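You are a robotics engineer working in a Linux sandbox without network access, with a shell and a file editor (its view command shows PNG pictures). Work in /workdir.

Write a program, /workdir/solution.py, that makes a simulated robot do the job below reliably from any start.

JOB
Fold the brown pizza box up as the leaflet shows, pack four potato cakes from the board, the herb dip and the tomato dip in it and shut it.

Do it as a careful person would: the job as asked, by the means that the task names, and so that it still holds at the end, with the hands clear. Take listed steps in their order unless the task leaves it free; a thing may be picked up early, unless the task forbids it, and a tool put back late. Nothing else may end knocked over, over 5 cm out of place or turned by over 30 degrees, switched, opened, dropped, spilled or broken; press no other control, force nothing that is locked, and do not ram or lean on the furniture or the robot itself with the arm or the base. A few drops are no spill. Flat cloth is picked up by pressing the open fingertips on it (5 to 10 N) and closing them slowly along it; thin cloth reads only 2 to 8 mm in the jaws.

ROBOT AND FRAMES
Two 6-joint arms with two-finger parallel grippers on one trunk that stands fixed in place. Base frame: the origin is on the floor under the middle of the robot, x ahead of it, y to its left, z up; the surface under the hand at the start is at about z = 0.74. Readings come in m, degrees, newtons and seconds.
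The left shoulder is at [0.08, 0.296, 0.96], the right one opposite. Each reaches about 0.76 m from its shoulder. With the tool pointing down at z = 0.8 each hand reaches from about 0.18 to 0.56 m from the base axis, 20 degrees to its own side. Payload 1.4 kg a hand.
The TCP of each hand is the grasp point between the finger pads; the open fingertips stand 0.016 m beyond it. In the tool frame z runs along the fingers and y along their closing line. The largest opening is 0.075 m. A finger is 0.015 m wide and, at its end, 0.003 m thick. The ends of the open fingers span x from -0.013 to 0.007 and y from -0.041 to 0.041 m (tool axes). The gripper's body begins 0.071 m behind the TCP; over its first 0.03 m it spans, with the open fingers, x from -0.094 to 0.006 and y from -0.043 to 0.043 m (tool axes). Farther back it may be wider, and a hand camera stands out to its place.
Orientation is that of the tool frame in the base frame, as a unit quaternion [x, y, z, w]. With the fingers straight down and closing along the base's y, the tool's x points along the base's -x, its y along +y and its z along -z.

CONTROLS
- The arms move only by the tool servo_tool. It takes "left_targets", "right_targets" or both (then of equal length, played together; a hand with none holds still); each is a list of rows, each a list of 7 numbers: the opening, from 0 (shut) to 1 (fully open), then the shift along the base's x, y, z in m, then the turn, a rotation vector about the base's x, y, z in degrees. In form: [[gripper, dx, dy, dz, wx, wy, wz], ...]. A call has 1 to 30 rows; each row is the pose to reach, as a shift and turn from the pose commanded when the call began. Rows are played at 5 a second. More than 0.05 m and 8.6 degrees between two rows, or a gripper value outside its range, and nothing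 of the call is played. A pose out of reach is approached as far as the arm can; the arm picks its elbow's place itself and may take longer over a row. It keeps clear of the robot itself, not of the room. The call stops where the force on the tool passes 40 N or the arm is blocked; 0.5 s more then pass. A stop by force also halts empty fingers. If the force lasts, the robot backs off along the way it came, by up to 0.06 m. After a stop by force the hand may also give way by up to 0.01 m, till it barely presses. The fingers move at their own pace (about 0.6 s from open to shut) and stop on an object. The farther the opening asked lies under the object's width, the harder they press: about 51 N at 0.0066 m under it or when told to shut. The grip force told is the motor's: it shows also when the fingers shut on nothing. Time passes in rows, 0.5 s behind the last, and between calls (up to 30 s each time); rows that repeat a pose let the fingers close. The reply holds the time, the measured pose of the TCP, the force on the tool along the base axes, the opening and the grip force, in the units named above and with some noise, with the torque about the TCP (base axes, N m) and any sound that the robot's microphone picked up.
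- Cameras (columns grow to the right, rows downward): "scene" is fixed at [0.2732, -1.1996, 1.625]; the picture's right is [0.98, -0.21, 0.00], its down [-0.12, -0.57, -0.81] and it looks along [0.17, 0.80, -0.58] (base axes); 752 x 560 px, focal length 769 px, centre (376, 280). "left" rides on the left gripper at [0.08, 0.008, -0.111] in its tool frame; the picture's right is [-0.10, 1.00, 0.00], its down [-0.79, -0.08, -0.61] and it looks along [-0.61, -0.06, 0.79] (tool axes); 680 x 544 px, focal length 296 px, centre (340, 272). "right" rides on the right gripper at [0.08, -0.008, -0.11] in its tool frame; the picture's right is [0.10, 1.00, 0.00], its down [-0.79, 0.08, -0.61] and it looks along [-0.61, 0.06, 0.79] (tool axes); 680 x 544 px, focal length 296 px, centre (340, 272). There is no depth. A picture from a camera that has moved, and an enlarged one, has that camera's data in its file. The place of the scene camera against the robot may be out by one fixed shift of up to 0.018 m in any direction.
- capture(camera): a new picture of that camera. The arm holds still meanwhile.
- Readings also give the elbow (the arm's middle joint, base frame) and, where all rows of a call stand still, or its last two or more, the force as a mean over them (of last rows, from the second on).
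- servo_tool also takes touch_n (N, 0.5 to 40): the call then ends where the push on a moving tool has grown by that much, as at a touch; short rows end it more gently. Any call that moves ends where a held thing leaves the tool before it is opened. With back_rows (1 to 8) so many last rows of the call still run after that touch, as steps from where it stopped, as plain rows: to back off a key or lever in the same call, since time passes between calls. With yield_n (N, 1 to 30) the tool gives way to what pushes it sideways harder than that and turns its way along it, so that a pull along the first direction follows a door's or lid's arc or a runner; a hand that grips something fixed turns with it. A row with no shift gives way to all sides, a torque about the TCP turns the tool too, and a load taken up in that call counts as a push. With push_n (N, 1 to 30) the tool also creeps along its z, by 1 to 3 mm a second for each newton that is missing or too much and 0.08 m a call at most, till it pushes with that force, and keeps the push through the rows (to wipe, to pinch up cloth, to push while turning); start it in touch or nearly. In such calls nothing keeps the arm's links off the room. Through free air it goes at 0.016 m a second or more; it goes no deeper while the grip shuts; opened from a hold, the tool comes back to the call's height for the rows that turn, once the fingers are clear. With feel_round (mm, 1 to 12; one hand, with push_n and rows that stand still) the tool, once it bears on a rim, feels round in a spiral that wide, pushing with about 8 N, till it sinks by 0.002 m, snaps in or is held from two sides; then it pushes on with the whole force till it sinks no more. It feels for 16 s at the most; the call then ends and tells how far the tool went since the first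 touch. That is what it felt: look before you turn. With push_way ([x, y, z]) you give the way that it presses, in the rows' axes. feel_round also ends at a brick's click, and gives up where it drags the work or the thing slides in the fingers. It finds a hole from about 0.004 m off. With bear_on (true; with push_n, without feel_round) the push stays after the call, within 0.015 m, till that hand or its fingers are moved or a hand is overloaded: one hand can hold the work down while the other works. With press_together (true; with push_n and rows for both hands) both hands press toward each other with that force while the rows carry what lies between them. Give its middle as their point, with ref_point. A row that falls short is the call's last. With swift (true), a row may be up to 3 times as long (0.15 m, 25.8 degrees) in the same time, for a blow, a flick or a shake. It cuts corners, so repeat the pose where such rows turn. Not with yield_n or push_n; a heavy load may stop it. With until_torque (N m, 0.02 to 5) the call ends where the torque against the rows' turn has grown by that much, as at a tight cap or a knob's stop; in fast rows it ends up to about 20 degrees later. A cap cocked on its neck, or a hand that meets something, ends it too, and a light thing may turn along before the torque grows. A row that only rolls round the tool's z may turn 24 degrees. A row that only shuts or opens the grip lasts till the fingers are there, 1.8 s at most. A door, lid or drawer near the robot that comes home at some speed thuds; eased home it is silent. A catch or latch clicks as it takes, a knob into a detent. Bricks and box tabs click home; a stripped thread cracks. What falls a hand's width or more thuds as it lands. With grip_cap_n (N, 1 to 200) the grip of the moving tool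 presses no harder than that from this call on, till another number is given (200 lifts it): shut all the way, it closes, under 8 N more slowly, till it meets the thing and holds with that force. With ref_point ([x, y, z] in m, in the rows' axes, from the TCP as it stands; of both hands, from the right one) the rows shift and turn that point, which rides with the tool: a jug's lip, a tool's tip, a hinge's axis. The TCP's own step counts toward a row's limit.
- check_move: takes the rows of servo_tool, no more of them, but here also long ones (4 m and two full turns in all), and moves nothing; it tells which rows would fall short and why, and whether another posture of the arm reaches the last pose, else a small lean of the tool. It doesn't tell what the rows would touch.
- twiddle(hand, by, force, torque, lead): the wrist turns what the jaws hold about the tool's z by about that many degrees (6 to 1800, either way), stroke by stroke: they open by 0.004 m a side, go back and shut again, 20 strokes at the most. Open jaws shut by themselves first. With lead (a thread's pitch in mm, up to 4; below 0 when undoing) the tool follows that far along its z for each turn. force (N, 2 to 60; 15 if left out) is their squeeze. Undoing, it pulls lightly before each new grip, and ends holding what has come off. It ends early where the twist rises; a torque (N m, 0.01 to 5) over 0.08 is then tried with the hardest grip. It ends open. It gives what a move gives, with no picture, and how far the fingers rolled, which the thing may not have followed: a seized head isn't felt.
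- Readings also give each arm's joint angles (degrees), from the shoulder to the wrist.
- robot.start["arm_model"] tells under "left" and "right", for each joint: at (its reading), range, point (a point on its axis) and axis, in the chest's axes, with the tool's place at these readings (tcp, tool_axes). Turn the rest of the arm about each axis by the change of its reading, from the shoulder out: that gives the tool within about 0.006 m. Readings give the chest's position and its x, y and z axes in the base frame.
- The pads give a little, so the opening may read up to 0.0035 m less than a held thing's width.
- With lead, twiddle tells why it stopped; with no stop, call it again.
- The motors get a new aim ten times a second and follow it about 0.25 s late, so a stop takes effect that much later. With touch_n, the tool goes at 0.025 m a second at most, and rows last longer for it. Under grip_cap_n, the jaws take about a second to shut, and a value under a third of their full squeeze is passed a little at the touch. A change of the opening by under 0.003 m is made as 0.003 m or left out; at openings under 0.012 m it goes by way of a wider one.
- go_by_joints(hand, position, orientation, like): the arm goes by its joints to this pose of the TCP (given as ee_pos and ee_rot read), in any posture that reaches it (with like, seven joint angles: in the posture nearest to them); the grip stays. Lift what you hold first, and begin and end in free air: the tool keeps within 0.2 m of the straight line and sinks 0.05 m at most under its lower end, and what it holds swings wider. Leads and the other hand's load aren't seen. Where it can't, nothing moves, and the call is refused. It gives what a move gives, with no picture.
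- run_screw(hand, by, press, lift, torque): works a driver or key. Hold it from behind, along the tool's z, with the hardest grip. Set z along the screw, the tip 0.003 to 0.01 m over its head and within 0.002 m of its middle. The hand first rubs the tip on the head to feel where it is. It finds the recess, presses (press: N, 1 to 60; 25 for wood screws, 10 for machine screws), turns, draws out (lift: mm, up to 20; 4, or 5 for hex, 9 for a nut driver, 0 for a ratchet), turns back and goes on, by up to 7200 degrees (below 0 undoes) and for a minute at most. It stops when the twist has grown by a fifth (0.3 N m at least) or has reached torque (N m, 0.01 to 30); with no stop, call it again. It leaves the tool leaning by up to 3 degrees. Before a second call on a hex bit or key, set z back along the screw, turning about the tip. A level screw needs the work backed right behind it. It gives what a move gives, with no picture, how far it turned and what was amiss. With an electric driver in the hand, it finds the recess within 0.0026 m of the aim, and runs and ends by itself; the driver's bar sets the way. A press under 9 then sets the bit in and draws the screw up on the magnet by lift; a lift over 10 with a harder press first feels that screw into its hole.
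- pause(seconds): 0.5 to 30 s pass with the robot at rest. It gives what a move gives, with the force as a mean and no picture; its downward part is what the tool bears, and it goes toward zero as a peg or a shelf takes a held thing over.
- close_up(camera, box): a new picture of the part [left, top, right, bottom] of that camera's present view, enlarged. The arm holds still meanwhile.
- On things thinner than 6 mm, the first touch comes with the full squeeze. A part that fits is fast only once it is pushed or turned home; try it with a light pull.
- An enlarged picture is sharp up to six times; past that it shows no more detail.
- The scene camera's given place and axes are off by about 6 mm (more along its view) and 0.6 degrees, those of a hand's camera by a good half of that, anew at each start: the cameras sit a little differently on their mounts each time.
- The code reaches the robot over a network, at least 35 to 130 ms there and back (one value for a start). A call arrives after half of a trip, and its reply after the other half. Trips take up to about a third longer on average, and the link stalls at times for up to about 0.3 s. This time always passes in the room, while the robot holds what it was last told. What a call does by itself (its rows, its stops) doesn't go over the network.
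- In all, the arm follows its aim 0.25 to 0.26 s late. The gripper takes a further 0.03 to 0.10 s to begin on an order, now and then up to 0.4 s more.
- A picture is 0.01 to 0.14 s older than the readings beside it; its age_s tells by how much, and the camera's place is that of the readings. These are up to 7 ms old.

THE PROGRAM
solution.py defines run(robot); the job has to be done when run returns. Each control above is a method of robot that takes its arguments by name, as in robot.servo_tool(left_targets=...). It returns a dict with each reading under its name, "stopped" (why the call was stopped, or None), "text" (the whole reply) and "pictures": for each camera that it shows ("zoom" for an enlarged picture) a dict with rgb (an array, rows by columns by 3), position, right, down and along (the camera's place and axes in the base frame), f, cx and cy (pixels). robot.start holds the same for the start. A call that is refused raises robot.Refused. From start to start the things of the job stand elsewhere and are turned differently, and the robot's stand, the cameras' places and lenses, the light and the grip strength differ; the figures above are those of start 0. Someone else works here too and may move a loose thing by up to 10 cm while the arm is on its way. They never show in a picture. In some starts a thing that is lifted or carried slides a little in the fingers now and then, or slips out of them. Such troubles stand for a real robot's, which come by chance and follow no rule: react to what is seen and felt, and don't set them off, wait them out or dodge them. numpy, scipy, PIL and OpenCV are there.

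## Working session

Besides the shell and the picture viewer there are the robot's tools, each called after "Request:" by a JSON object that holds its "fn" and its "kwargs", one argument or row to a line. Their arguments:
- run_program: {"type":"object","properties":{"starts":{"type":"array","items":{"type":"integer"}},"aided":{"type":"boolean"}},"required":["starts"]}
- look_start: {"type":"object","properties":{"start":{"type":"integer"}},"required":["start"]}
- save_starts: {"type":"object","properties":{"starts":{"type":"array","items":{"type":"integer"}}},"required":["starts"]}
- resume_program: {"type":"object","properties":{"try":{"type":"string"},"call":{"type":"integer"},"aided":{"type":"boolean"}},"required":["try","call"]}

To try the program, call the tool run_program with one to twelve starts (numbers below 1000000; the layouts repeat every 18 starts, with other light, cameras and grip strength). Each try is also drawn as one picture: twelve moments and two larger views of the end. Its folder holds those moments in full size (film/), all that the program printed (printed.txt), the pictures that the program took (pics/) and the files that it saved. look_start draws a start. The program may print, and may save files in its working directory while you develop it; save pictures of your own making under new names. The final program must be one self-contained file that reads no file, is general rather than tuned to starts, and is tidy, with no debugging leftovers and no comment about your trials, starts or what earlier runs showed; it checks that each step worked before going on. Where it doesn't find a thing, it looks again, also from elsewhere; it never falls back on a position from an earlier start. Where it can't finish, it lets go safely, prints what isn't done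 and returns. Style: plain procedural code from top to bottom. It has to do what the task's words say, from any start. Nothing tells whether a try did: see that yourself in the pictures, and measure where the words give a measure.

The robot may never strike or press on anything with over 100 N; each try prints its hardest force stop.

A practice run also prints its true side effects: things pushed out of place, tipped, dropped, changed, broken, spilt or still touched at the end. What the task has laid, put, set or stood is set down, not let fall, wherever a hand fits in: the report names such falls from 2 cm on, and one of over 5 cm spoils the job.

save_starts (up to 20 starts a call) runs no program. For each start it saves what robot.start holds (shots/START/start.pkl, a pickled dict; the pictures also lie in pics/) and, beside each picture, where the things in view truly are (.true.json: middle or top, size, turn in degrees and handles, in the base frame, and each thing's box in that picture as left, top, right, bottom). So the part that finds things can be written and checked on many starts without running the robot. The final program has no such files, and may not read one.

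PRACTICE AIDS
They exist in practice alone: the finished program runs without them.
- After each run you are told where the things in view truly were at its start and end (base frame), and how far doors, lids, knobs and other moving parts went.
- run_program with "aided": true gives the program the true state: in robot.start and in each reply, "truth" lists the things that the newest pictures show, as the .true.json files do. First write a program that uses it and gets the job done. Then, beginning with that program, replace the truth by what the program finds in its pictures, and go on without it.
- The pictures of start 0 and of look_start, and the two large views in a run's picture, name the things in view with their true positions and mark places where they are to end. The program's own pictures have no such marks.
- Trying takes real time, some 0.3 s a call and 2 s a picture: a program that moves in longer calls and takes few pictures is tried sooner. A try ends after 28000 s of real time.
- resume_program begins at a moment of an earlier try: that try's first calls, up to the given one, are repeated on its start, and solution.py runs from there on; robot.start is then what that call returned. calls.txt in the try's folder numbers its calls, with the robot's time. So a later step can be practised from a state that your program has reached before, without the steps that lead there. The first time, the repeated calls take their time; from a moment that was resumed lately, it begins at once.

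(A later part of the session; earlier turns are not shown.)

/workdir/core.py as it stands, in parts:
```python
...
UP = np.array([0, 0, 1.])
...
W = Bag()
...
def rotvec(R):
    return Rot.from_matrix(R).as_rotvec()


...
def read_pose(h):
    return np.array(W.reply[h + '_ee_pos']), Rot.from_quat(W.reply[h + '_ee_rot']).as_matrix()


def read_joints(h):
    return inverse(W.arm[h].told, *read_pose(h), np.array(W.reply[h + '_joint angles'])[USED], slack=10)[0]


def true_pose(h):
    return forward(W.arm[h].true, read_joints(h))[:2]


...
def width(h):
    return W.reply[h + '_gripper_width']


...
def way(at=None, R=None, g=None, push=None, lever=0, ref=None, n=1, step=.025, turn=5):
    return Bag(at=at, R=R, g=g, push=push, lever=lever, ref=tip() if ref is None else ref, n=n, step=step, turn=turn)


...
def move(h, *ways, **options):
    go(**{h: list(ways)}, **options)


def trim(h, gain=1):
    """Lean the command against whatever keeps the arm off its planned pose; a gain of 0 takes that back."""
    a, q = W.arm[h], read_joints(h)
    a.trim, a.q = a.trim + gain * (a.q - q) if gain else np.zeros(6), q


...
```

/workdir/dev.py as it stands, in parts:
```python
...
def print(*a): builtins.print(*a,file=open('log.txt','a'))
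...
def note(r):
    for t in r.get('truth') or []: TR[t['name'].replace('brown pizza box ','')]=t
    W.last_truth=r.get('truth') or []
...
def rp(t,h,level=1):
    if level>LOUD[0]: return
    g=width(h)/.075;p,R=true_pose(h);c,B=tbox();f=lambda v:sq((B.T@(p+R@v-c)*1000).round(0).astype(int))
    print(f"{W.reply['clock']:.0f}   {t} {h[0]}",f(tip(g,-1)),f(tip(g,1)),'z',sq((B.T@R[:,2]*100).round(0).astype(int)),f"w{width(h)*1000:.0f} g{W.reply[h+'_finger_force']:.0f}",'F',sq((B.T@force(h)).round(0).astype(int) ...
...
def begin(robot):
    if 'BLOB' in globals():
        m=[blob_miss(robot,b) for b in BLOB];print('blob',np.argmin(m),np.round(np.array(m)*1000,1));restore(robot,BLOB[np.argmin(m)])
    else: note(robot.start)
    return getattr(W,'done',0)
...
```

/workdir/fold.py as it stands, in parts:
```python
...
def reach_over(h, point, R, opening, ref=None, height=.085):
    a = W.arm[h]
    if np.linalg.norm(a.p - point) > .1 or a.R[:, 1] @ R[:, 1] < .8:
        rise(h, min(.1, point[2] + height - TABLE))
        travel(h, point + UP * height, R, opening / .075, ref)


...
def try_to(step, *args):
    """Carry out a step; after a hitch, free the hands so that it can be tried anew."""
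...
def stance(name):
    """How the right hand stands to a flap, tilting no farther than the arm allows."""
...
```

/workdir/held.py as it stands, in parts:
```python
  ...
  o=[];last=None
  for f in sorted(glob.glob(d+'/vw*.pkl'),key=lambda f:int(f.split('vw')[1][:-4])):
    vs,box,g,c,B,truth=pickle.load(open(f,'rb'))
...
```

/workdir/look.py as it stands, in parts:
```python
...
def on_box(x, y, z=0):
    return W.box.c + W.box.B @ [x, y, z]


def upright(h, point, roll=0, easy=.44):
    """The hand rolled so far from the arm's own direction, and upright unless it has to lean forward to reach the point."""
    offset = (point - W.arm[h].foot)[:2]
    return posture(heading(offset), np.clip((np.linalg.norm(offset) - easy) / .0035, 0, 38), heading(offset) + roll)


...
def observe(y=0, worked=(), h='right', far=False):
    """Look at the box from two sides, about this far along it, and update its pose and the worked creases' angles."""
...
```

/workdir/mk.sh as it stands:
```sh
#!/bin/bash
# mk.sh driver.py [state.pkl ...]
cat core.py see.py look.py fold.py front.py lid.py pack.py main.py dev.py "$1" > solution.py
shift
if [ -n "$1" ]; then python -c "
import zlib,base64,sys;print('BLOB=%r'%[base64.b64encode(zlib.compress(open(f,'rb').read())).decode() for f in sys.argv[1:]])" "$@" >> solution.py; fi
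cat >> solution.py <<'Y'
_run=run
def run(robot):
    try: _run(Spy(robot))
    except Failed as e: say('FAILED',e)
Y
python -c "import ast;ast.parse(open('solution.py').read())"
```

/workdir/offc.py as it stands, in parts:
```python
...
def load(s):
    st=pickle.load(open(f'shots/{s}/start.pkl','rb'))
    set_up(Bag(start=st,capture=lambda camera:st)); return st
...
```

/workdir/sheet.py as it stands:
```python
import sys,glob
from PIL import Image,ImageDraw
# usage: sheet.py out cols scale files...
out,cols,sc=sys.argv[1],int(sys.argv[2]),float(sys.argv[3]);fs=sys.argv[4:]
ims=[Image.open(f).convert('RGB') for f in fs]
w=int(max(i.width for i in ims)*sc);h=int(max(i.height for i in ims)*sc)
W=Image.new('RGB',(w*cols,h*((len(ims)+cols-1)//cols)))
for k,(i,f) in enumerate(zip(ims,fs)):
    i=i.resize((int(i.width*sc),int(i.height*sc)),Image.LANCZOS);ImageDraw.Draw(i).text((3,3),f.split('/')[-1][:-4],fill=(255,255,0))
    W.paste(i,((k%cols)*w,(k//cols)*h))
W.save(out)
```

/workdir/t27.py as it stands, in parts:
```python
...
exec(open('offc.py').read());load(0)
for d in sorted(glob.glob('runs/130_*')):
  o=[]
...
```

```bash
cd /workdir; ./lg2.sh 135 | sed -E 's/<stock ([0-9]) [^>]*>/<st\1>/g; s/<held ([^>]*)>/(\1)/g' | grep -v "^ \. *[nf][fb]e\|^ [nf][fb]e" | cut -c1-760
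```

```text
== 135_start54
<elbow surveyl 32> <edge 0.232> <st3> |79
 . . . iw=4 iw=17 iw=26 ns=17  <HITCH lift_stroke row 17 (right):  40 N (the readings are from after the stop)> ns=17 . ns=28 ns=38 .  <HITCH lift_stroke row 20 (right):  40 N (the readings are from after the stop)> ns=39 .  <HITCH lift_stroke row 17 (right):  40 N (the readings are from after the stop)> ns=38 ns=66 ns=77 . ns=81 . fs=11 . fs=27 . fs=42 . fs=89 |512
 iw=33 fw=38 . [708:1,1,0.0 88/167] {heard: click, click']} <rim30s> fw=93 [750:5,4,-0.9 286/303] |750
 . nw=16 nw=28 nw=39 nw=68 nw=94 .  <HITCH lift_stroke row 13 (right):  40 N (the readings are from after the stop)> fw=13 fw=26 fw=37 . fw=68 fw=93 . f=17 f=31 f=43 . f=51 |1063
 . l=-1 bw=33 |1114
 l=-1 bw=33 <st3> <gh45.0/5.9> (h s25 f-1 z6 h3 t0 w45.1 -34,54) . <gt44.5/5.7> (t s15 f-1 z7 h4 t1 w44.5 38,54) [1168:2,-10,0.1 49/51] <gc39.9/4.9> (p s15 f-3 z5 h5 t0 w39.9 -34,-3) . <gc40.1/3.9> (p s12 f-1 z3 h3 t0 w40.1 39,1) . <gc42.1/3.1> (p s12 f-2 z5 h3 t0 w42.1 -32,-54) . <gc41.3/3.7> (p s12 f0 z6 h5 t0 w41.3 40,-51) . l=-1 bw=33 <st1> |1252
  l=92 bw=89 |1289

== 135_start55
<elbow surveyl 33> <edge 0.332> <st3> |79
 <elbow dragr 40> . iw=4 iw=19 . iw=31 ns=18 ns=28 . ns=39 ns=64 . ns=79 ns=83 . fs=8 fs=29 . fs=43 .  fs=88 |426
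 . fw=35 iw=37 . [638:2,2,0.4 74/154] {left hand out of reach, approached as fa}  <rim53s> fw=51 wt=45 iw=71 [739:0,2,-0.2 77/142] {heard: click, click']} <rim19s> fw=92 |769
 .  <HITCH lift_stroke row 14 (right):  40 N (the readings are from after the stop)> nw=15 nw=31 nw=63 . nw=94 . fw=12 fw=25 . fw=38 fw=66 . fw=92 . f=22 f=36 f=49 |1058
 . bw=33 l=-1 |1111
 bw=33 l=-1 <st3> <gc42.0/3.2> (p s26 f1 z4 h5 t1 w42.0 -35,58) . <gc42.3/2.7> (p s16 f-1 z2 h1 t1 w42.3 41,57) [1165:2,-7,-0.4 49/54] <gc42.3/3.1> (p s16 f-0 z7 h6 t1 w42.0 -31,3) . <gc42.0/2.4> (p s12 f2 z6 h5 t0 w42.0 42,6) . <gh45.1/6.4> (h s13 f-0 z5 h5 t16 w45.1 -30,-49) . <gt44.8/3.7> (t s14 f-3 z5 h5 t18 w44.8 42,-53) . bw=32 l=-1 <st1> |1249
 bw=83 l=94 |1283

== 135_start57
<elbow surveyl 33> <edge 0.288> <st3> |79
 . . iw=2 iw=2 . iw=3 iw=2 iw=4 iw=6 iw=18 iw=30 ns=18 ns=30 ns=40 . ns=67 ns=80 . ns=84 . fs=13 fs=31 . fs=48 fs=89 |505
 iw=35 fw=40 . [702:0,2,0.1 84/165] {heard: click, click']} <rim18s> fw=92 |732
 . nw=17 nw=34 nw=44 nw=67 nw=95 . fw=15 fw=28 fw=44 . fw=66 fw=94 . f=18 f=32 f=47 |1008
 . l=-2 bw=33 |1058
 l=-1 bw=32 <st3> <gc40.5/5.0> (p s26 f-1 z3 h3 t1 w40.5 -35,53) . <gc41.7/3.3> (p s16 f-2 z3 h3 t1 w41.7 37,56) [1112:2,-8,-0.0 47/51]  <gc39.3/6.4> (p s16 f-2 z4 h4 t1 w39.3 -35,0) . <gh44.4/6.8> (h s12 f1 z10 h7 t1 w44.4 39,3) [1151:1,-8,-0.2 51/80] <gc42.3/4.0> (p s12 f-2 z3 h2 t0 w42.3 -32,-54) . <gt44.7/6.5> (t s12 f-2 z4 h3 t10 w44.7 41,-53) . l=-2 bw=32 <st1> |1199
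  l=98 bw=78(88) |1237

== 135_start58
<elbow surveyl 33> <edge 0.336> <st3> |79
 . . iw=15 . iw=27 ns=4 ns=16 ns=31 . ns=66 . ns=78 . ns=81 . fs=10 fs=28 . fs=74 fs=88 |399
 . fw=37 iw=36 .   [627:-1,0,1.7 75/167] {heard: click, click']} <rim42s> fw=93 |682
 . nw=15 nw=30 nw=63 . nw=94 . fw=10 fw=24 fw=40 fw=67 . fw=91 . f=17 f=31 f=51 |954
 . l=-1 bw=32 |1006
 l=-2 bw=33 <st3> <gt44.8/6.6> (t s30 f-0 z7 h3 t0 w44.8 -36,55) . <gh45.2/5.7> (h s20 f-1 z6 h3 t1 w45.2 37,55) . <gc42.0/3.4> (p s19 f-2 z4 h3 t1 w42.0 -35,-2) . <gc42.4/4.0> (p s12 f-2 z5 h4 t0 w42.4 40,-1) [1096:-1,-8,0.3 53/56] <gc42.2/3.4> (p s12 f-12 z-3 h-0 t0 w42.2 -29,-65) . <gc42.6/2.9> (p s12 f-10 z-1 h1 t1 w42.4 43,-61) . l=1 bw=31 <st1> |1144
  l=87 bw=90 |1181

== 135_start59
<elbow surveyl 32> <edge 0.288> <st3> |79
 . . iw=4 iw=18 iw=33 ns=17 ns=30 . ns=66 ns=79 ns=83 . fs=7 fs=26 . fs=43 . fs=90 |393
 . iw=38 fw=36 .   [607:0,2,0.5 91/168] {heard: click, click']} <rim20s> fw=94 [638:2,5,-0.1 266/294] |638
 . nw=17 nw=34 nw=66 nw=95 .  <HITCH lift_stroke row 18 (right): blocked> fw=12 fw=25 fw=41 fw=68 . fw=93 . f=17 f=32 f=51 |899
 . l=-2 bw=34 |950
 l=0 bw=31 <st3> <food 975 herb dip box -79,-417 err -11,29 NONE> <HITCH transfer the herb dip is not where it was> l=-2 bw=33 <st3> <gh44.5/5.3> (h s26 f0 z6 h2 t1 w44.5 -33,55) . <gc43.2/2.2> (p s16 f-2 z0 h1 t1 w40.9 40,53) [1033:2,-9,0.2 45/50] <gc43.0/2.2> (p s16 f-0 z5 h5 t0 w43.0 -32,1) . <gt44.9/4.1> (t s12 f1 z8 h4 t0 w44.9 40,3) [1069:0,-9,-0.0 47/74] <gc41.8/3.2> (p s12 f-2 z3 h2 t0 w41.8 -31,-54) . <gc40.4/5.4> (p s12 f-6 z1 h2 t3 w40.4 44,-57) . l=-1 bw=32 <st1> |1117
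  l=94 bw=83 |1154

== 135_start62
<elbow surveyl 32> <edge 0.336> <st3> |79
 . . iw=16 iw=28 ns=15 ns=25 . ns=32 ns=61 . ns=77 . ns=82 . fs=8 fs=26 . fs=44 . fs=89 |417
 . fw=39 iw=36 . [628:2,1,0.5 89/161] {left hand out of reach, approached as fa}  <rim54s> fw=52 wt=44 iw=70 [729:2,2,1.0 86/165] {heard: click, click']} <rim18s> fw=93 [759:5,3,0.4 270/303] |759
 . nw=14 nw=29 nw=37 nw=65 . nw=94 . fw=7 fw=19 fw=34 . fw=68 fw=94 . f=15 f=31 f=50 |1047
 . bw=32 l=0 |1097
 l=-1 bw=33 <st3> <gc42.4/3.4> (p s26 f-1 z3 h2 t1 w42.4 -33,54) . <gc42.2/3.8> (p s16 f-2 z1 h1 t1 w42.2 42,55) [1151:2,-9,0.3 49/52] <gc40.7/4.7> (p s16 f-1 z4 h3 t1 w40.7 -33,2) .  <gc39.5/5.9> (p s12 f1 z5 h3 t1 w39.5 38,3) . <gh44.7/6.4> (h s12 f-8 z3 h3 t12 w44.7 -31,-60) . <gt44.5/3.6> (t s12 f-6 z4 h4 t14 w44.5 41,-58) . l=-1 bw=32 <st1> |1238
  l=94 bw=84 |1276

== 135_start63
<elbow surveyl 33> <edge 0.276> <st4> |82
 . . iw=15 iw=30 . ns=18 ns=29 . ns=39 ns=65 . ns=77 . ns=83 . fs=11 . fs=28 . fs=43 . fs=88 |458
 iw=38 fw=35 . [667:0,2,1.1 87/165] {heard: click, click']} <rim31s> fw=93 |709
 . nw=15 nw=30 nw=38 nw=66 nw=94 .  <HITCH lift_stroke row 13 (right):  40 N (the readings are from after the stop)> fw=12 . fw=28 fw=37 . fw=66 fw=94 . f=14 f=27 f=39 . f=51 |1032
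 . bw=33 l=-2 |1083
 l=-0 bw=32 <st4> <gc41.2/4.0> (p s31 f-1 z5 h5 t0 w41.2 -33,56) . <gc42.4/3.1> (p s23 f-0 z4 h6 t1 w42.4 38,56) . <gc42.0/2.9> (p s19 f1 z4 h3 t1 w42.0 -31,2) . <gc43.6/2.3> (p s12 f-0 z7 h6 t1 w43.6 40,3) [1176:2,-9,0.5 48/77] <gh44.8/7.4> (h s12 f-8 z2 h2 t7 w44.8 -32,-58) . <gt44.8/4.8> (t s12 f-6 z5 h5 t17 w44.8 41,-57) . l=1 bw=31 <st1> |1224
   bw=83 l=97 |1263

== 135_start66
<elbow surveyl 33> <edge 0.268> <st3> |79
 . iw=4 . iw=16 iw=25 . ns=16 ns=26 ns=36 . ns=43 . ns=61 . ns=75 . ns=80 . fs=8 . fs=24 . fs=40 . fs=89 |493
 fw=35 iw=33 .  [693:2,2,1.0 74/150] {heard: click, click']} <rim19s> fw=93 [724:4,5,-0.9 270/300] |724
 . nw=13 nw=29 nw=39 nw=66 nw=95 . fw=13 fw=25 . fw=40 fw=69 . fw=95 . f=16 f=31 . f=44 . f=51 |1060
 bw=32 l=-0 |1094
 bw=32 l=-0 <st3> <gt45.0/4.8> (t s31 f2 z5 h3 t2 w44.5 -37,57) . <gh44.7/6.3> (h s21 f1 z7 h4 t0 w44.7 37,57) . <gc43.5/3.2> (p s21 f-1 z3 h4 t1 w43.5 -34,0) . <gc43.2/2.5> (p s12 f1 z4 h4 t0 w43.2 40,3) [1184:2,-8,0.5 49/68] <gc42.3/2.9> (p s12 f-2 z3 h2 t0 w42.3 -32,-54) . <gc40.5/4.8> (p s12 f-5 z1 h1 t1 w40.5 41,-57) [1220:0,1,0.3 96/135] bw=30 l=1 <st1> |1232
  bw=82(88) l=95 |1269

== 135_start70
<elbow surveyl 33> <edge 0.188> <st3> |79
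 . iw=15 iw=29 . ns=6 ns=8 ns=6 . . ns=5 . . . . ns=4 . . . . ns=6 . . . . ns=5 . . . . ns=6 . . . . ns=4 . . . . ns=4 . . . . ns=4 . . . . . ns=5 . . . . ns=5 . . . . . . ns=4 . . . . . . ns=5 . . . . . ns=5
== 135_start74
<elbow surveyl 33> <edge 0.272> <st3> |79
 . . iw=14 iw=26 ns=18 ns=30 . ns=64 ns=76 . ns=81 . fs=10 fs=28 . fs=44 fs=89 |365
 fw=34 iw=31 . [560:2,1,0.5 87/171] {heard: click, click']} <rim31s> fw=93 |602
 . nw=13 nw=29 nw=41 nw=68 . nw=96 . fw=11 fw=24 fw=31(40) . fw=65 fw=91 . f=15 f=28 f=40 . f=52 |924
 . l=-1 bw=32 |974
 l=-1 bw=32 <st3> <gc43.2/2.7> (p s25 f1 z4 h3 t1 w43.0 -36,56) . <gc42.1/3.2> (p s16 f-2 z1 h1 t0 w42.1 39,54) [1028:-1,-9,1.3 44/48] <gt44.9/6.8> (t s15 f-1 z5 h1 t1 w44.9 -33,1) . <gc43.7/3.2> (p s12 f-1 z3 h3 t0 w43.7 38,0) . <gc43.6/3.5> (p s12 f0 z6 h4 t2 w43.6 -33,-51) . <gh45.2/2.0>  <HITCH transfer row 18 (left): the held thing left the tool> l=-7 bw=34 wt=88 . <st8>
```

```bash
cd /workdir && tail -12 runs/135_start74/log.txt | cut -c1-220; ls runs/135_start74 | grep -E "^(see|food)1[01][0-9][0-9]" | tail -8; ls runs/135_start74/pics | tail -24 | grep png; tail -60 runs/135_start74/calls.txt | head -24
```

```text
1582 see1064 @389,-83,181 d-2,0,0.9 48/51 | 
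gc43.6/3.5
held p s12 f0 z6 h4 t2 w43.6 -33,-51
1606 see1082 @388,-84,181 d-2,-2,0.7 132/174 | 
gh45.2/2.0
1626 EXTRA ['stopped in row 18 (left hand): the held thing left the tool; the commanded pose is now the measured one']
HITCH transfer stopped in row 18 (left hand): the held thing left the tool; the commanded pose is now the measured one
1636 see1106 @362,-160,191 d-2,0,0.5 287/367 l=-7 bw=34 wt=88 | 
1668 see1125 @391,-87,180 d1,0,0.2 385/445 | 
stock 8 c-29,-49:89 c42,2:86 c43,57:80 c-33,58:72 t-29,-2:82
FAILED some of the food is not found
Not done: packing, shutting the box (some of the food is not found).
food1089.jpg
see1010.jpg
see1028.jpg
see1046.jpg
see1064.jpg
see1082.jpg
see1106.jpg
see1125.jpg
914_right.png
917_right.png
931_right.png
934_right.png
947_right.png
950_right.png
963_right.png
966_right.png
980_right.png
983_right.png
996_right.png
999_right.png
1097 1627.1 s servo_tool
1098 1627.2 s check_move
1099 1628.6 s servo_tool
1100 1629.4 s go_by_joints
1101 1629.5 s check_move
1102 1631.5 s servo_tool
1103 1631.5 s capture
1104 1631.7 s check_move
1105 1635.9 s servo_tool
1106 1636.0 s capture
1107 1638.9 s check_move
1108 1643.0 s servo_tool
1109 1643.8 s go_by_joints
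1110 1643.9 s check_move
1111 1650.5 s servo_tool
1112 1650.7 s check_move
1113 1652.1 s servo_tool
1114 1652.2 s check_move
1115 1656.6 s servo_tool
1116 1656.7 s check_move
1117 1659.3 s servo_tool
1118 1659.5 s check_move
1119 1661.5 s servo_tool
1120 1661.6 s check_move
```

```bash
cd /workdir && head -60 runs/135_start70/log.txt | cut -c1-200
```

```text
  elbow surveyl 33
cal l [ 1.   0.7 -0.9 -3.8 -0.1  0.2] [-9.  3.  1.] [-0.2 -0.5] [-6.  -0.7  1.2] 15 1.8
cal r [-1.2  0.8  0.6  0.7  0.1  0.4] [ 9. -2.  2.] [ 0.2 -0.7] [0.9 2.9 2.2] 15 1.8
edge 0.188
stock 3 c90,-398:93 c90,-313:84 c176,-403:69 c177,-318:57 h1,-397:80 t3,-312:68
MARK finding the box and the food 79 102
127 see95 @412,-299,179 d3,-1,0.1 187/190 | 
152 see111 @412,-305,180 d2,1,-0.5 163/166 iw=15 | 
177 see127 @412,-313,180 d2,1,-0.7 161/164 iw=29 | 
195 see141 @406,-303,180 d1,-1,-0.6 252/256 | 
224 see159 @403,-304,180 d0,-1,-0.4 248/250 ns=6 | rs=4
253 see177 @402,-305,180 d1,0,-0.4 245/249 ns=8 | rs=6
284 see195 @429,-309,178 d0,0,-0.4 297/301 ns=6 | rs=4
301 see209 @420,-308,178 d1,-2,-0.1 270/275 | rs=5
318 see223 @411,-303,179 d1,-2,0.2 265/270 | rs=5
348 see241 @447,-323,174 d0,0,0.3 270/278 ns=5 | rs=4
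366 see255 @435,-317,177 d1,0,0.3 274/280 | rs=4
384 see269 @430,-314,178 d1,0,0.3 274/282 | rs=4
401 see283 @421,-311,178 d0,-1,-0.5 273/276 | rs=5
418 see297 @415,-308,178 d1,-1,-0.4 262/268 | rs=5
449 see315 @449,-325,176 d0,-1,-0.1 291/300 ns=4 | rs=4
467 see329 @444,-322,177 d1,0,0.1 278/284 | rs=4
485 see343 @433,-318,177 d1,-1,0.0 271/280 | rs=5
502 see357 @425,-314,178 d1,-1,-0.6 271/278 | rs=5
520 see371 @416,-310,178 d1,-2,-0.2 267/271 | rs=5
548 see389 @447,-321,175 d0,1,0.2 280/286 ns=6 | rs=5
566 see403 @440,-317,176 d1,0,0.0 274/280 | rs=4
584 see417 @436,-316,177 d1,-1,-0.2 275/279 | rs=4
602 see431 @424,-312,177 d1,-1,-0.0 276/277 | rs=5
619 see445 @414,-307,178 d1,-1,-0.7 265/268 | rs=5
648 see463 @449,-321,176 d0,0,-0.3 295/303 ns=5 | rs=5
666 see477 @443,-317,178 d1,-1,0.3 273/281 | rs=4
684 see491 @429,-313,178 d1,-2,-0.7 275/281 | rs=5
701 see505 @421,-309,178 d1,-1,-0.5 270/275 | rs=5
718 see519 @414,-306,178 d1,-2,-0.3 262/267 | rs=5
747 see537 @449,-321,175 d0,-1,0.1 288/295 ns=6 | rs=5
765 see551 @441,-317,177 d1,-1,0.0 273/280 | rs=4
782 see565 @430,-314,177 d1,-1,0.1 277/282 | rs=5
800 see579 @421,-310,178 d1,-1,-0.6 268/275 | rs=5
816 see593 @414,-306,178 d2,-1,-0.4 263/268 | rs=5
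846 see611 @445,-319,175 d0,0,-0.4 288/294 ns=4 | rs=5
864 see625 @438,-316,177 d1,-1,-0.6 278/282 | rs=4
882 see639 @436,-315,177 d0,0,-0.3 278/283 | rs=4
899 see653 @426,-312,177 d1,-1,-0.1 271/280 | rs=5
916 see667 @417,-308,178 d1,-1,0.2 272/273 | rs=5
946 see685 @451,-327,176 d0,0,0.2 284/291 ns=4 | rs=5
964 see699 @445,-322,177 d1,0,-0.1 274/278 | rs=4
982 see713 @435,-319,177 d0,-1,-0.1 273/283 | rs=5
1000 see727 @424,-315,178 d1,-2,-0.6 272/277 | rs=5
1017 see741 @418,-311,178 d1,-1,-0.4 263/267 | rs=5
1046 see759 @449,-326,176 d0,-1,-0.2 286/291 ns=4 | rs=5
1064 see773 @443,-322,177 d0,0,0.0 277/283 | rs=4
1082 see787 @436,-321,177 d0,-1,0.0 276/285 | rs=5
1099 see801 @430,-318,178 d0,-1,-0.8 271/282 | rs=5
1116 see815 @422,-314,178 d1,-1,-0.6 273/277 | rs=5
1134 see829 @417,-311,178 d1,-1,-0.4 265/269 | rs=5
1164 see847 @452,-331,174 d0,0,-0.7 287/297 ns=5 | rs=5
1182 see861 @438,-322,177 d1,0,-0.4 284/290 | rs=5
1200 see875 @436,-321,177 d1,-1,-0.3 278/283 | rs=5
1218 see889 @425,-316,177 d1,-1,0.0 270/273 | rs=5
```

```bash
cd /workdir && grep -n "" runs/135_start74/calls.txt | sed -n '1083,1097p' | cut -d: -f2; ls runs/135_start74 | grep -E "food10[89]"; python sheet.py v/a.png 2 0.62 runs/135_start74/food1086.jpg runs/135_start74/food1089.jpg runs/135_start74/see1106.jpg runs/135_start74/see1125.jpg
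```

```text
1083 1608.1 s check_move
1084 1608.2 s check_move
1085 1611.2 s servo_tool
1086 1611.3 s capture
1087 1611.8 s check_move
1088 1613.4 s servo_tool
1089 1613.5 s capture
1090 1613.8 s check_move
1091 1615.5 s servo_tool
1092 1615.6 s check_move
1093 1620.8 s servo_tool
1094 1620.9 s check_move
1095 1625.6 s servo_tool
1096 1625.7 s check_move
1097 1627.1 s servo_tool
food1082.jpg
food1086.jpg
food1089.jpg
```

View /workdir/v/a.png

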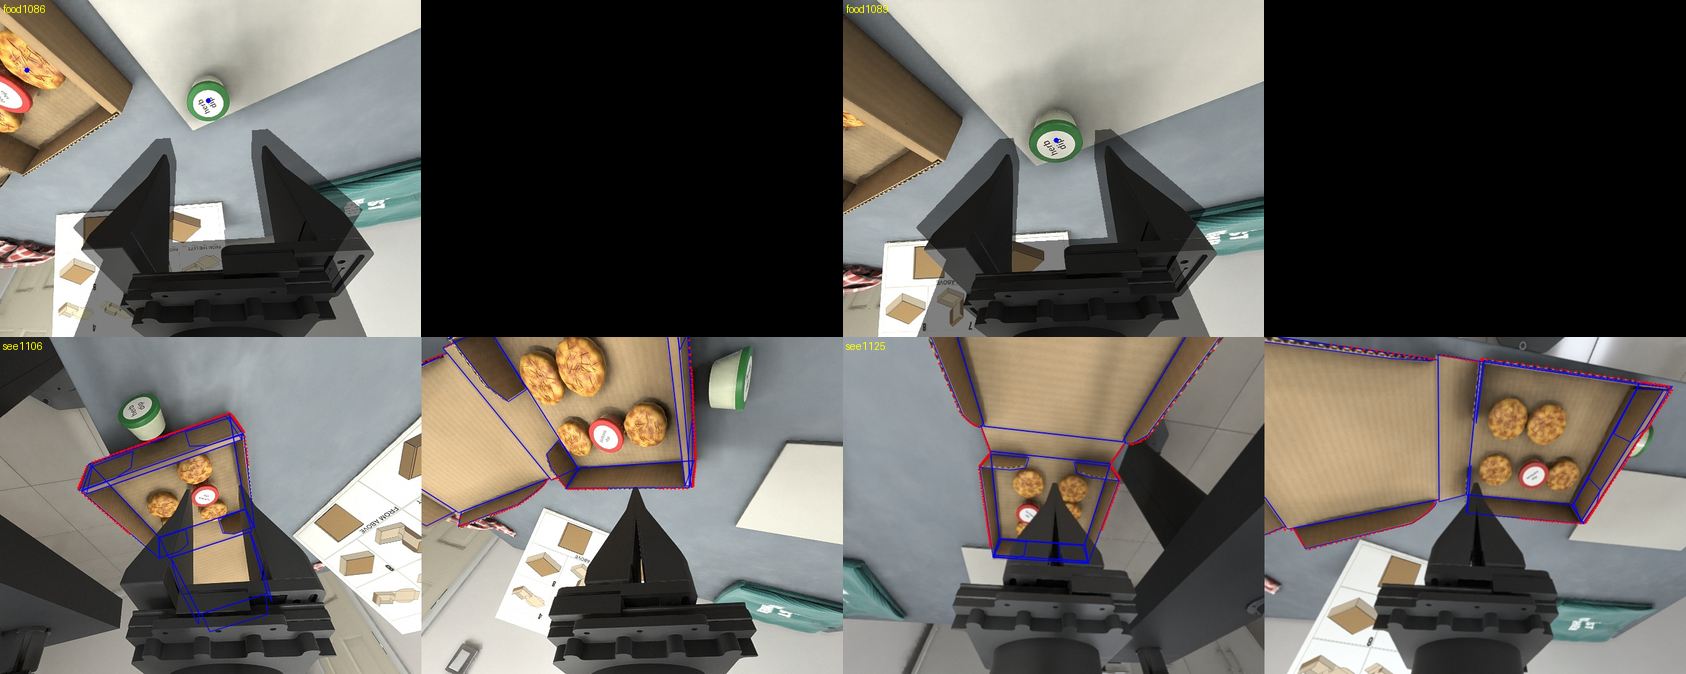

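```bash
cd /workdir && ls runs/135_start70/st1*.pkl | head; cat > e21.py <<'E'
HIDE+=['ear','wall top','inner']
def probe(x,y,R=None):
    h='right';spot=on_box(x,y);R=upright(h,spot)
    reach_over(h,spot,R,0)
    move(h,way(spot+UP*.015,R,0),way(n=2));rp('above',h)
    move(h,way(spot+UP*.003,n=2),way(n=2));rp('at3',h)
    for f in (3,8,15):
        move(h,way(push=-f*UP,n=3),way(n=2));rp(f'p{f}',h)
    move(h,way(push=0*UP,n=3),way(spot+UP*.05))
def run(robot):
    begin(robot);LOUD[0]=1
    W.arm['right'].lost=False
    probe(.08,.04)
    for dip in (2.5,4,3.2):
        s=stance('near side');print(s.tilt,s.roll,s.radial,s.angle)
        mv=globals()['move']
        def m2(h,*w,**k): mv(h,*w,**k);rp('m',h)
        try_to(lift_stroke,s,dip,180);rp('end','right')
        observe(0,['near side'])
E
./mk.sh e21.py runs/135_start70/st141.pkl
```

```text
runs/135_start70/st1005.pkl
runs/135_start70/st1023.pkl
runs/135_start70/st1037.pkl
runs/135_start70/st1051.pkl
runs/135_start70/st1065.pkl
runs/135_start70/st1079.pkl
runs/135_start70/st1093.pkl
runs/135_start70/st1107.pkl
runs/135_start70/st111.pkl
runs/135_start70/st1125.pkl
```

Request:
{"fn": "resume_program", "kwargs": {
  "try": "135_start70",
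  "call": 141,
  "aided": true
}}

```text
start 70: the program ran to its end; ended at 294 s after 68 calls; force stops 0; side effects: none; picture: runs/136_start70/film.png
truly, at the start (base frame, m): brown pizza box middle [0.386, -0.291, 0.741], turned 171.0 degrees; potato cake middle [0.356, 0.113, 0.758], turned -140.0 degrees; brown pizza box inside top [0.386, -0.293, 0.743], turned 171.0 degrees; potato cake middle [0.271, 0.13, 0.758], turned 80.0 degrees; potato cake middle [0.344, 0.028, 0.758], turned -70.0 degrees; potato cake middle [0.257, 0.045, 0.758], turned 150.0 degrees; herb dip middle [0.446, 0.098, 0.761], turned -100.0 degrees; tomato dip middle [0.43, 0.013, 0.761], turned -100.0 degrees; board middle [0.352, 0.072, 0.744], turned -100.0 degrees; brown pizza box right front ear middle [0.284, -0.147, 0.741], turned to -0.0 degrees (shut 90.0, open 0.0); brown pizza box front wall middle [0.405, -0.165, 0.741], turned to -0.0 degrees (shut 90.0, open 0.0); brown pizza box right side middle [0.265, -0.273, 0.741], turned to 0.0 degrees (shut 90.0, open 0.0); brown pizza box wall top middle [0.409, -0.137, 0.741], turned to -0.0 degrees (shut 90.0, open 0.0); brown pizza box inner wall middle [0.414, -0.109, 0.741], turned to 0.0 degrees (shut 90.0, open 0.0); brown pizza box left front ear middle [0.526, -0.183, 0.741], turned to -0.0 degrees (shut 90.0, open 0.0); brown pizza box left side middle [0.507, -0.309, 0.741], turned to 0.0 degrees (shut 90.0, open 0.0)
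truly, at the end (base frame, m): brown pizza box middle [0.427, -0.298, 0.741], turned -178.0 degrees; potato cake middle [0.356, 0.113, 0.758], turned -140.0 degrees; brown pizza box inside top [0.427, -0.3, 0.743], turned -178.0 degrees; potato cake middle [0.271, 0.13, 0.758], turned 80.0 degrees; potato cake middle [0.344, 0.028, 0.758], turned -70.0 degrees; potato cake middle [0.257, 0.045, 0.758], turned 150.0 degrees; herb dip middle [0.446, 0.098, 0.761], turned -100.0 degrees; tomato dip middle [0.43, 0.013, 0.761], turned -100.0 degrees; brown pizza box back wall middle [0.432, -0.425, 0.742], turned to 0.1 degrees (shut 90.0, open 0.0); brown pizza box right side middle [0.309, -0.303, 0.756], turned to 33.1 degrees (shut 90.0, open 0.0); brown pizza box right back ear middle [0.314, -0.429, 0.756], turned to 0.2 degrees (shut 90.0, open 0.0); brown pizza box left side middle [0.549, -0.293, 0.742], turned to 0.2 degrees (shut 90.0, open 0.0); brown pizza box left back ear middle [0.554, -0.42, 0.742], turned to 0.1 degrees (shut 90.0, open 0.0); brown pizza box front wall middle [0.422, -0.171, 0.742], turned to 0.4 degrees (shut 90.0, open 0.0); brown pizza box right front ear middle [0.304, -0.175, 0.756], turned to 0.2 degrees (shut 90.0, open 0.0); brown pizza box wall top middle [0.421, -0.142, 0.742], turned to -0.5 degrees (shut 90.0, open 0.0)
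truly, parts that move: brown pizza box right front ear turns from 90 (shut) to 0 (open) degrees: -0 at the start, -0 to 0.2 on the way, 0.2 at the end; brown pizza box front wall turns from 90 (shut) to 0 (open) degrees: -0 at the start, -0.2 to 0.4 on the way, 0.4 at the end; brown pizza box right side turns from 90 (shut) to 0 (open) degrees: 0 at the start, 0 to 69.9 on the way, 33.1 at the end; brown pizza box wall top turns from 90 (shut) to 0 (open) degrees: -0 at the start, -0.8 to 8.5 on the way, -0.5 at the end; brown pizza box inner wall turns from 90 (shut) to 0 (open) degrees: 0 at the start, 0 to 60.4 on the way, 26.1 at the end; brown pizza box left front ear turns from 90 (shut) to 0 (open) degrees: -0 at the start, -0 to -0 on the way, 0 at the end; brown pizza box left side turns from 90 (shut) to 0 (open) degrees: 0 at the start, 0 to 0.2 on the way, 0.2 at the end; brown pizza box right back ear turns from 90 (shut) to 0 (open) degrees: 0 at the start, 0 to 0.2 on the way, 0.2 at the end
```

```bash
cd /workdir; cat runs/136_start70/log.txt | cut -c1-200
```

```text
blob 0 [0.7]
201   above r 82,41,14 82,41,14 z 1,0,-100 w0 g38 F -1,0,2 b 1,-1 
202   at3 r 82,41,2 82,41,2 z 1,0,-100 w0 g38 F -1,0,3 b 1,-1 
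204   p3 r 81,42,2 81,42,2 z 1,0,-100 w0 g38 F -2,-1,7 b 1,-1 
206   p8 r 82,41,1 82,41,1 z 1,0,-100 w0 g37 F -3,-1,12 b 1,-1 
207   p15 r 82,42,1 82,42,1 z 1,0,-100 w0 g37 F -1,1,19 b 1,-1 
42 -1 -0.9870076561192277 0
218   close42 r 148,37,-1 88,38,1 z -3,-1,-100 w60 g14 F 8,0,24 b 3,-1 
222   rot r 103,38,13 90,39,2 z 64,0,-77 w17 g0 F 6,-1,8 b 2,0 rs=7
226   end r 169,35,22 95,36,23 z -1,0,-100 w74 g0 F -3,0,-1 b 2,1 rs=7
235 see173 @405,-304,180 d1,0,-0.4 246/248 ns=8 | rs=7
42 -1 -0.9850810560025705 7.999146337865678
248   close42 r 147,38,-1 95,38,1 z -4,-2,-100 w52 g10 F 7,-1,27 b 3,-1 rs=7
252   rot r 130,39,33 97,39,3 z 67,0,-75 w44 g11 F 5,2,12 b -10,1 rs=52
256   end r 178,35,19 104,36,22 z -4,-1,-100 w74 g0 F -3,1,-2 b -11,1 rs=22
265 see191 @416,-306,180 d0,-1,0.1 246/250 ns=22 | rs=22
42 -1 -0.9829377218954217 22.26546825750222
278   close42 r 143,40,-2 90,39,0 z -4,-1,-100 w53 g12 F 10,-1,25 b 3,-1 rs=22
281   rot r 126,40,30 95,40,2 z 67,-1,-75 w42 g7 F 8,0,12 b -8,-1 rs=70
285   end r 172,36,21 101,37,22 z -2,-1,-100 w71 g0 F -4,0,-3 b -9,-1 rs=33
294 see209 @426,-306,181 d1,-1,0.0 242/247 ns=33 | rs=33
```

```bash
cd /workdir && cat > t28.py <<'E'
import glob,pickle,sys
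exec(open('offc.py').read());load(0)
for f in sorted(glob.glob('runs/'+sys.argv[1]+'/st*.pkl'),key=lambda f:int(f.split('/st')[-1][:-4]))[:int(sys.argv[2])]:
    vars(W).update(pickle.load(open(f,'rb'))[0]);a=W.arm['right'];p,R=true_pose('right')
    print(f.split('/')[-1],((p-a.p)*1000).round(1),np.degrees(rotvec(R@a.R.T)).round(1),(read_joints('right')-a.q).round(1),a.trim.any(),a.lost,a.g,width('right'))
E
python t28.py 135_start70 16; grep -c . runs/135_start70/log.txt; grep -v " see" runs/135_start70/log.txt | cut -c1-150; sed -n '178,226p' runs/135_start70/calls.txt | grep -v check_move | awk '{printf "%s:%s:%s ", $1,$2,$4}'
```

```text
st79.pkl [-0.5 -1.6  2.7] [-0.3 -0.2 -0.1] [-0.2 -0.2 -0.4  0.2  0.  -0.2] False False 0 0.0
st95.pkl [-0.   1.2 -2. ] [ 0.2  0.4 -0.1] [-0.   0.5 -0.3  0.1 -0.4  0. ] False False 0 0.0
st111.pkl [ 1.1  1.7 -1.2] [ 0.2  0.4 -0. ] [-0.   0.6 -0.7  0.3 -0.4 -0. ] False False 0 0.0
st127.pkl [-0.4  0.5 -1.4] [ 0.1  0.2 -0.1] [ 0.   0.2  0.  -0.1 -0.2  0.1] False False 0 0.0
st141.pkl [ 0.5 -1.2  0.4] [-0.1 -0.3 -0.1] [-0.2 -0.1  0.1 -0.2  0.1 -0.1] False False 0 0.0
st159.pkl [ 0.8 -1.1 -0.8] [-0.2 -0.3 -0.1] [-0.1  0.   0.2 -0.5  0.2 -0. ] False False 0 0.0
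st177.pkl [ 1.1 -1.3  0.4] [-0.4 -0.2  0.2] [-0.  -0.   0.  -0.2  0.4 -0.2] False False 0 0.0
st195.pkl [-4.2  9.4 15.6] [-4.3 -1.   0.5] [ 3.8 -2.3  0.2  1.4  4.3  3.3] False False 0 0.0
st209.pkl [-4.2 12.9 14.7] [-3.1 -0.8  0.5] [ 3.8 -2.  -0.2  1.8  3.2  3.3] False False 0 0.0
st223.pkl [-4.5 12.8 13.5] [-3.1 -1.   0.2] [ 3.8 -2.2  0.3  1.2  3.1  3.6] False False 0 0.0
st241.pkl [-4.3  9.2 14.7] [-4.2 -0.8  0.2] [ 3.6 -2.1  0.1  1.5  4.2  3.3] False False 0 0.0
st255.pkl [-4.6  9.5 14.6] [-4.3 -0.2  0.4] [ 3.3 -1.8  0.1  1.5  4.3  2.9] False False 0 0.0
st269.pkl [-4.7  9.4 16.2] [-4.1 -0.5  0.2] [ 3.3 -2.  -0.1  1.7  4.1  3.1] False False 0 0.0
st283.pkl [-5.  12.8 14.9] [-3.  -1.1  0.5] [ 3.7 -2.5  0.4  1.4  3.   3.2] False False 0 0.0
st297.pkl [-4.6 12.7 14.2] [-3.  -1.1  0.5] [ 3.7 -2.4  0.4  1.2  3.   3.2] False False 0 0.0
st315.pkl [-4.6  8.8 14.9] [-4.2 -0.6  0.5] [ 3.5 -2.2  0.3  1.5  4.2  2.9] False False 0 0.0
84
  elbow surveyl 33
cal l [ 1.   0.7 -0.9 -3.8 -0.1  0.2] [-9.  3.  1.] [-0.2 -0.5] [-6.  -0.7  1.2] 15 1.8
cal r [-1.2  0.8  0.6  0.7  0.1  0.4] [ 9. -2.  2.] [ 0.2 -0.7] [0.9 2.9 2.2] 15 1.8
edge 0.188
stock 3 c90,-398:93 c90,-313:84 c176,-403:69 c177,-318:57 h1,-397:80 t3,-312:68
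MARK finding the box and the food 79 102
FAILED the near side does not stay up
Not done: folding the sides up, folding the ears in, folding the front wall, folding the lid, packing, shutting the box (the near side does not stay u
179:258.7:servo_tool 181:260.7:servo_tool 183:265.4:servo_tool 185:269.8:servo_tool 187:273.6:servo_tool 189:274.9:servo_tool 191:279.5:servo_tool 192:279.6:capture 194:283.6:servo_tool 195:283.7:capture 197:288.5:servo_tool 199:290.9:servo_tool 201:292.5:servo_tool 203:295.4:servo_tool 205:296.8:servo_tool 206:296.9:capture 208:300.9:servo_tool 209:301.0:capture 211:305.4:servo_tool 213:307.8:servo_tool 215:309.2:servo_tool 217:312.1:servo_tool 219:313.7:servo_tool 220:313.8:capture 222:317.8:servo_tool 223:317.9:capture 225:323.2:servo_tool 
```

```bash
cd /workdir && cat > e22.py <<'E'
HIDE+=['ear','wall top','inner']
_tr=trace
def trace():
    r=W.reply;note(r);a=W.arm['right'];p,R=read_pose('right')
    print(W.robot.n,r['clock'],r['stopped'],((p-a.sent[0])*1000).round(),np.degrees(rotvec(R@a.sent[1].T)).round(1),r['right_joint angles'],r['right_wrist_force'],[l[:200] for l in r['text'].split('\n') if not re.match(r'(left|right)_|clock|chest',l)])
def run(robot):
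    begin(robot);LOUD[0]=1
    W.arm['right'].lost=False
    s=stance('near side')
    try_to(lift_stroke,s,3.2,180);rp('end','right')
    observe(0,['near side'])
E
./mk.sh e22.py runs/135_start70/st177.pkl
```

```text
(no output)
```

Request:
{"fn": "resume_program", "kwargs": {
  "try": "135_start70",
  "call": 177,
  "aided": true
}}

```text
start 70: the program ran to its end; ended at 282 s after 18 calls; force stops 0; side effects: none; picture: runs/137_start70/film.png
truly, at the start (base frame, m): brown pizza box middle [0.386, -0.291, 0.741], turned 171.0 degrees; potato cake middle [0.356, 0.113, 0.758], turned -140.0 degrees; brown pizza box inside top [0.386, -0.293, 0.743], turned 171.0 degrees; potato cake middle [0.271, 0.13, 0.758], turned 80.0 degrees; potato cake middle [0.344, 0.028, 0.758], turned -70.0 degrees; potato cake middle [0.257, 0.045, 0.758], turned 150.0 degrees; herb dip middle [0.446, 0.098, 0.761], turned -100.0 degrees; tomato dip middle [0.43, 0.013, 0.761], turned -100.0 degrees; board middle [0.352, 0.072, 0.744], turned -100.0 degrees; brown pizza box right front ear middle [0.284, -0.147, 0.741], turned to -0.0 degrees (shut 90.0, open 0.0); brown pizza box front wall middle [0.405, -0.165, 0.741], turned to -0.0 degrees (shut 90.0, open 0.0); brown pizza box right side middle [0.265, -0.273, 0.741], turned to 0.0 degrees (shut 90.0, open 0.0); brown pizza box wall top middle [0.409, -0.137, 0.741], turned to -0.0 degrees (shut 90.0, open 0.0); brown pizza box inner wall middle [0.414, -0.109, 0.741], turned to 0.0 degrees (shut 90.0, open 0.0); brown pizza box left front ear middle [0.526, -0.183, 0.741], turned to -0.0 degrees (shut 90.0, open 0.0); brown pizza box left side middle [0.507, -0.309, 0.741], turned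 to 0.0 degrees (shut 90.0, open 0.0)
truly, at the end (base frame, m): brown pizza box middle [0.416, -0.299, 0.741], turned -179.0 degrees; potato cake middle [0.356, 0.113, 0.758], turned -140.0 degrees; brown pizza box inside top [0.416, -0.3, 0.743], turned -179.0 degrees; potato cake middle [0.271, 0.13, 0.758], turned 80.0 degrees; potato cake middle [0.344, 0.028, 0.758], turned -70.0 degrees; potato cake middle [0.257, 0.045, 0.758], turned 150.0 degrees; herb dip middle [0.446, 0.098, 0.761], turned -100.0 degrees; tomato dip middle [0.43, 0.013, 0.761], turned -100.0 degrees; brown pizza box back wall middle [0.419, -0.426, 0.742], turned to 0.1 degrees (shut 90.0, open 0.0); brown pizza box right side middle [0.295, -0.301, 0.75], turned to 19.3 degrees (shut 90.0, open 0.0); brown pizza box right back ear middle [0.298, -0.428, 0.75], turned to 0.2 degrees (shut 90.0, open 0.0); brown pizza box left side middle [0.538, -0.296, 0.742], turned to 0.2 degrees (shut 90.0, open 0.0); brown pizza box left back ear middle [0.541, -0.423, 0.742], turned to 0.1 degrees (shut 90.0, open 0.0); brown pizza box front wall middle [0.413, -0.171, 0.742], turned to 0.3 degrees (shut 90.0, open 0.0); brown pizza box right front ear middle [0.293, -0.174, 0.75], turned to 0.1 degrees (shut 90.0, open 0.0); brown pizza box wall top middle [0.413, -0.142, 0.742], turned to -0.5 degrees (shut 90.0, open 0.0)
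truly, parts that move: brown pizza box right front ear turns from 90 (shut) to 0 (open) degrees: -0 at the start, -0 to 0.2 on the way, 0.1 at the end; brown pizza box front wall turns from 90 (shut) to 0 (open) degrees: -0 at the start, -0 to 0.3 on the way, 0.3 at the end; brown pizza box right side turns from 90 (shut) to 0 (open) degrees: 0 at the start, 0 to 47.1 on the way, 19.3 at the end; brown pizza box wall top turns from 90 (shut) to 0 (open) degrees: -0 at the start, -0.5 to -0 on the way, -0.5 at the end; brown pizza box inner wall turns from 90 (shut) to 0 (open) degrees: 0 at the start, 0 to 26.4 on the way, 26.1 at the end; brown pizza box left front ear turns from 90 (shut) to 0 (open) degrees: -0 at the start, -0 to 0.2 on the way, 0.2 at the end; brown pizza box left side turns from 90 (shut) to 0 (open) degrees: 0 at the start, 0 to 0.2 on the way, 0.2 at the end; brown pizza box back wall turns from 90 (shut) to 0 (open) degrees: 0 at the start, 0 to 0.1 on the way, 0.1 at the end
```

```bash
cd /workdir; cat runs/137_start70/log.txt | cut -c1-520
```

```text
blob 0 [0.5]
179 258.2 None [-1. -2. -1.] [-0.4  1.3  2.6] [-17.1, 1.6, 0.0, 133.2, 41.1, 89.0, 36.5] [4.2, -0.8, -0.2] ["right joints allow a turn about the tool's z of: [80.0, -170.0]"]
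181 260.2 None [-1. -2. -2.] [-0.3  1.   1.1] [-21.6, -2.1, 0.0, 139.7, 37.5, 88.9, 67.0] [3.3, -0.2, 0.0] ["right joints allow a turn about the tool's z of: [50.0, -200.0]"]
183 264.8 None [-5. 10. 15.] [3.8 0.7 0.5] [-21.5, 16.9, 0.0, 146.2, 13.7, 88.9, 66.9] [-7.9, -0.6, 26.4] ["right joints allow a turn about the tool's z of: [50.0, -200.0]"]
265   close42 r 148,39,-1 90,39,1 z -3,-1,-100 w57 g16 F 8,1,26 b 3,-1 rs=6
185 268.7 None [-40.  10.  42.] [ 5.4 10.2  1.9] [-12.6, 52.2, 0.0, 94.0, 73.3, 99.2, 79.1] [-7.9, 0.7, 11.8] ["right joints allow a turn about the tool's z of: [30.0, -210.0]"]
269   rot r 132,39,33 97,39,2 z 66,0,-75 w46 g12 F 8,-1,12 b -12,1 rs=47
187 272.6 None [-7.  1. -2.] [ 0.1  3.1 -0.6] [-21.6, 10.8, 0.0, 145.8, 20.5, 89.3, 67.0] [4.2, 0.0, -1.8] ["right joints allow a turn about the tool's z of: [50.0, -200.0]"]
273   end r 176,37,21 101,37,23 z -3,-1,-100 w74 g0 F -4,0,-2 b -12,1 rs=19
189 273.8 None [ 1. -3. -8.] [-0.7 -0.2  0.3] [-21.5, -1.6, 0.0, 140.2, 34.7, 88.8, 66.9] [-0.6, -0.8, -1.8] ["right joints allow a turn about the tool's z of: [50.0, -200.0]"]
191 277.8 None [-3. -0.  2.] [ 0.6 -0.2 -0.9] [0.9, 24.5, 0.0, 96.1, 58.5, 90.3, -0.7] [-4.7, -0.4, -1.4] ["right joints allow a turn about the tool's z of: [120.0, -120.0]"]
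194 282.0 None [-0. -2. -5.] [ 0.5  1.1 -1.2] [1.5, 17.5, 0.0, 105.9, 55.0, 90.4, -89.9] [4.7, -0.5, 0.4] ["right joints allow a turn about the tool's z of: [220.0, -20.0]"]
282 see195 @415,-307,180 d1,-1,-0.0 248/254 ns=19 | rs=19
```

```bash
cd /workdir && cat > t29.py <<'E'
import glob,pickle,sys
exec(open('offc.py').read());load(0)
allv={'left':[],'right':[]}
for d in sorted(glob.glob('runs/130_*')+glob.glob('runs/135_*')+glob.glob('runs/126_*')):
  o=[]
  for f in sorted(glob.glob(d+'/vw*.pkl'),key=lambda f:int(f.split('/vw')[-1][:-4])):
    vs=pickle.load(open(f,'rb'))[0]
    if len(vs)!=2: continue
    h=vs[0]['camera'];vars(W).update(pickle.load(open(f.replace('vw','st'),'rb'))[0]);a=W.arm[h];p,R=true_pose(h)
    e=abs(read_joints(h)-a.q).max();ep=np.linalg.norm(p-a.p)*1000
    if 'start70' not in d: allv[h].append((e,ep,abs(p-a.p)[2]*1000))
    if (e>1.3 or ep>7) and len(o)<8: o.append(f"{f.split('/vw')[-1][:-4]}{h[0]}:{e:.1f}/{ep:.0f}")
  print(d[5:],*o)
for h,v in allv.items(): print(h,len(v),np.percentile(v,[50,90,99,100],axis=0).T.round(1).tolist())
E
python t29.py
```

```text
126_start18
126_start19
126_start24
126_start26
126_start27
126_start29
126_start31 916r:1.3/4
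126_start35
130_start38
130_start40
130_start43
130_start45
130_start46
130_start47
130_start48
130_start50
130_start52
130_start53
135_start54
135_start55
135_start57
135_start58
135_start59
135_start62
135_start63
135_start66
135_start70 195r:4.3/19 209r:3.8/20 223r:3.8/19 241r:4.2/18 255r:4.3/18 269r:4.1/19 283r:3.7/20 297r:3.7/20
135_start74
left 124 [[0.4, 0.6, 0.8, 0.9], [2.3, 3.5, 3.9, 4.0], [1.9, 3.3, 3.8, 3.8]]
right 1399 [[0.4, 0.6, 0.9, 1.3], [1.7, 2.7, 3.7, 4.8], [0.7, 1.9, 3.1, 4.0]]
```

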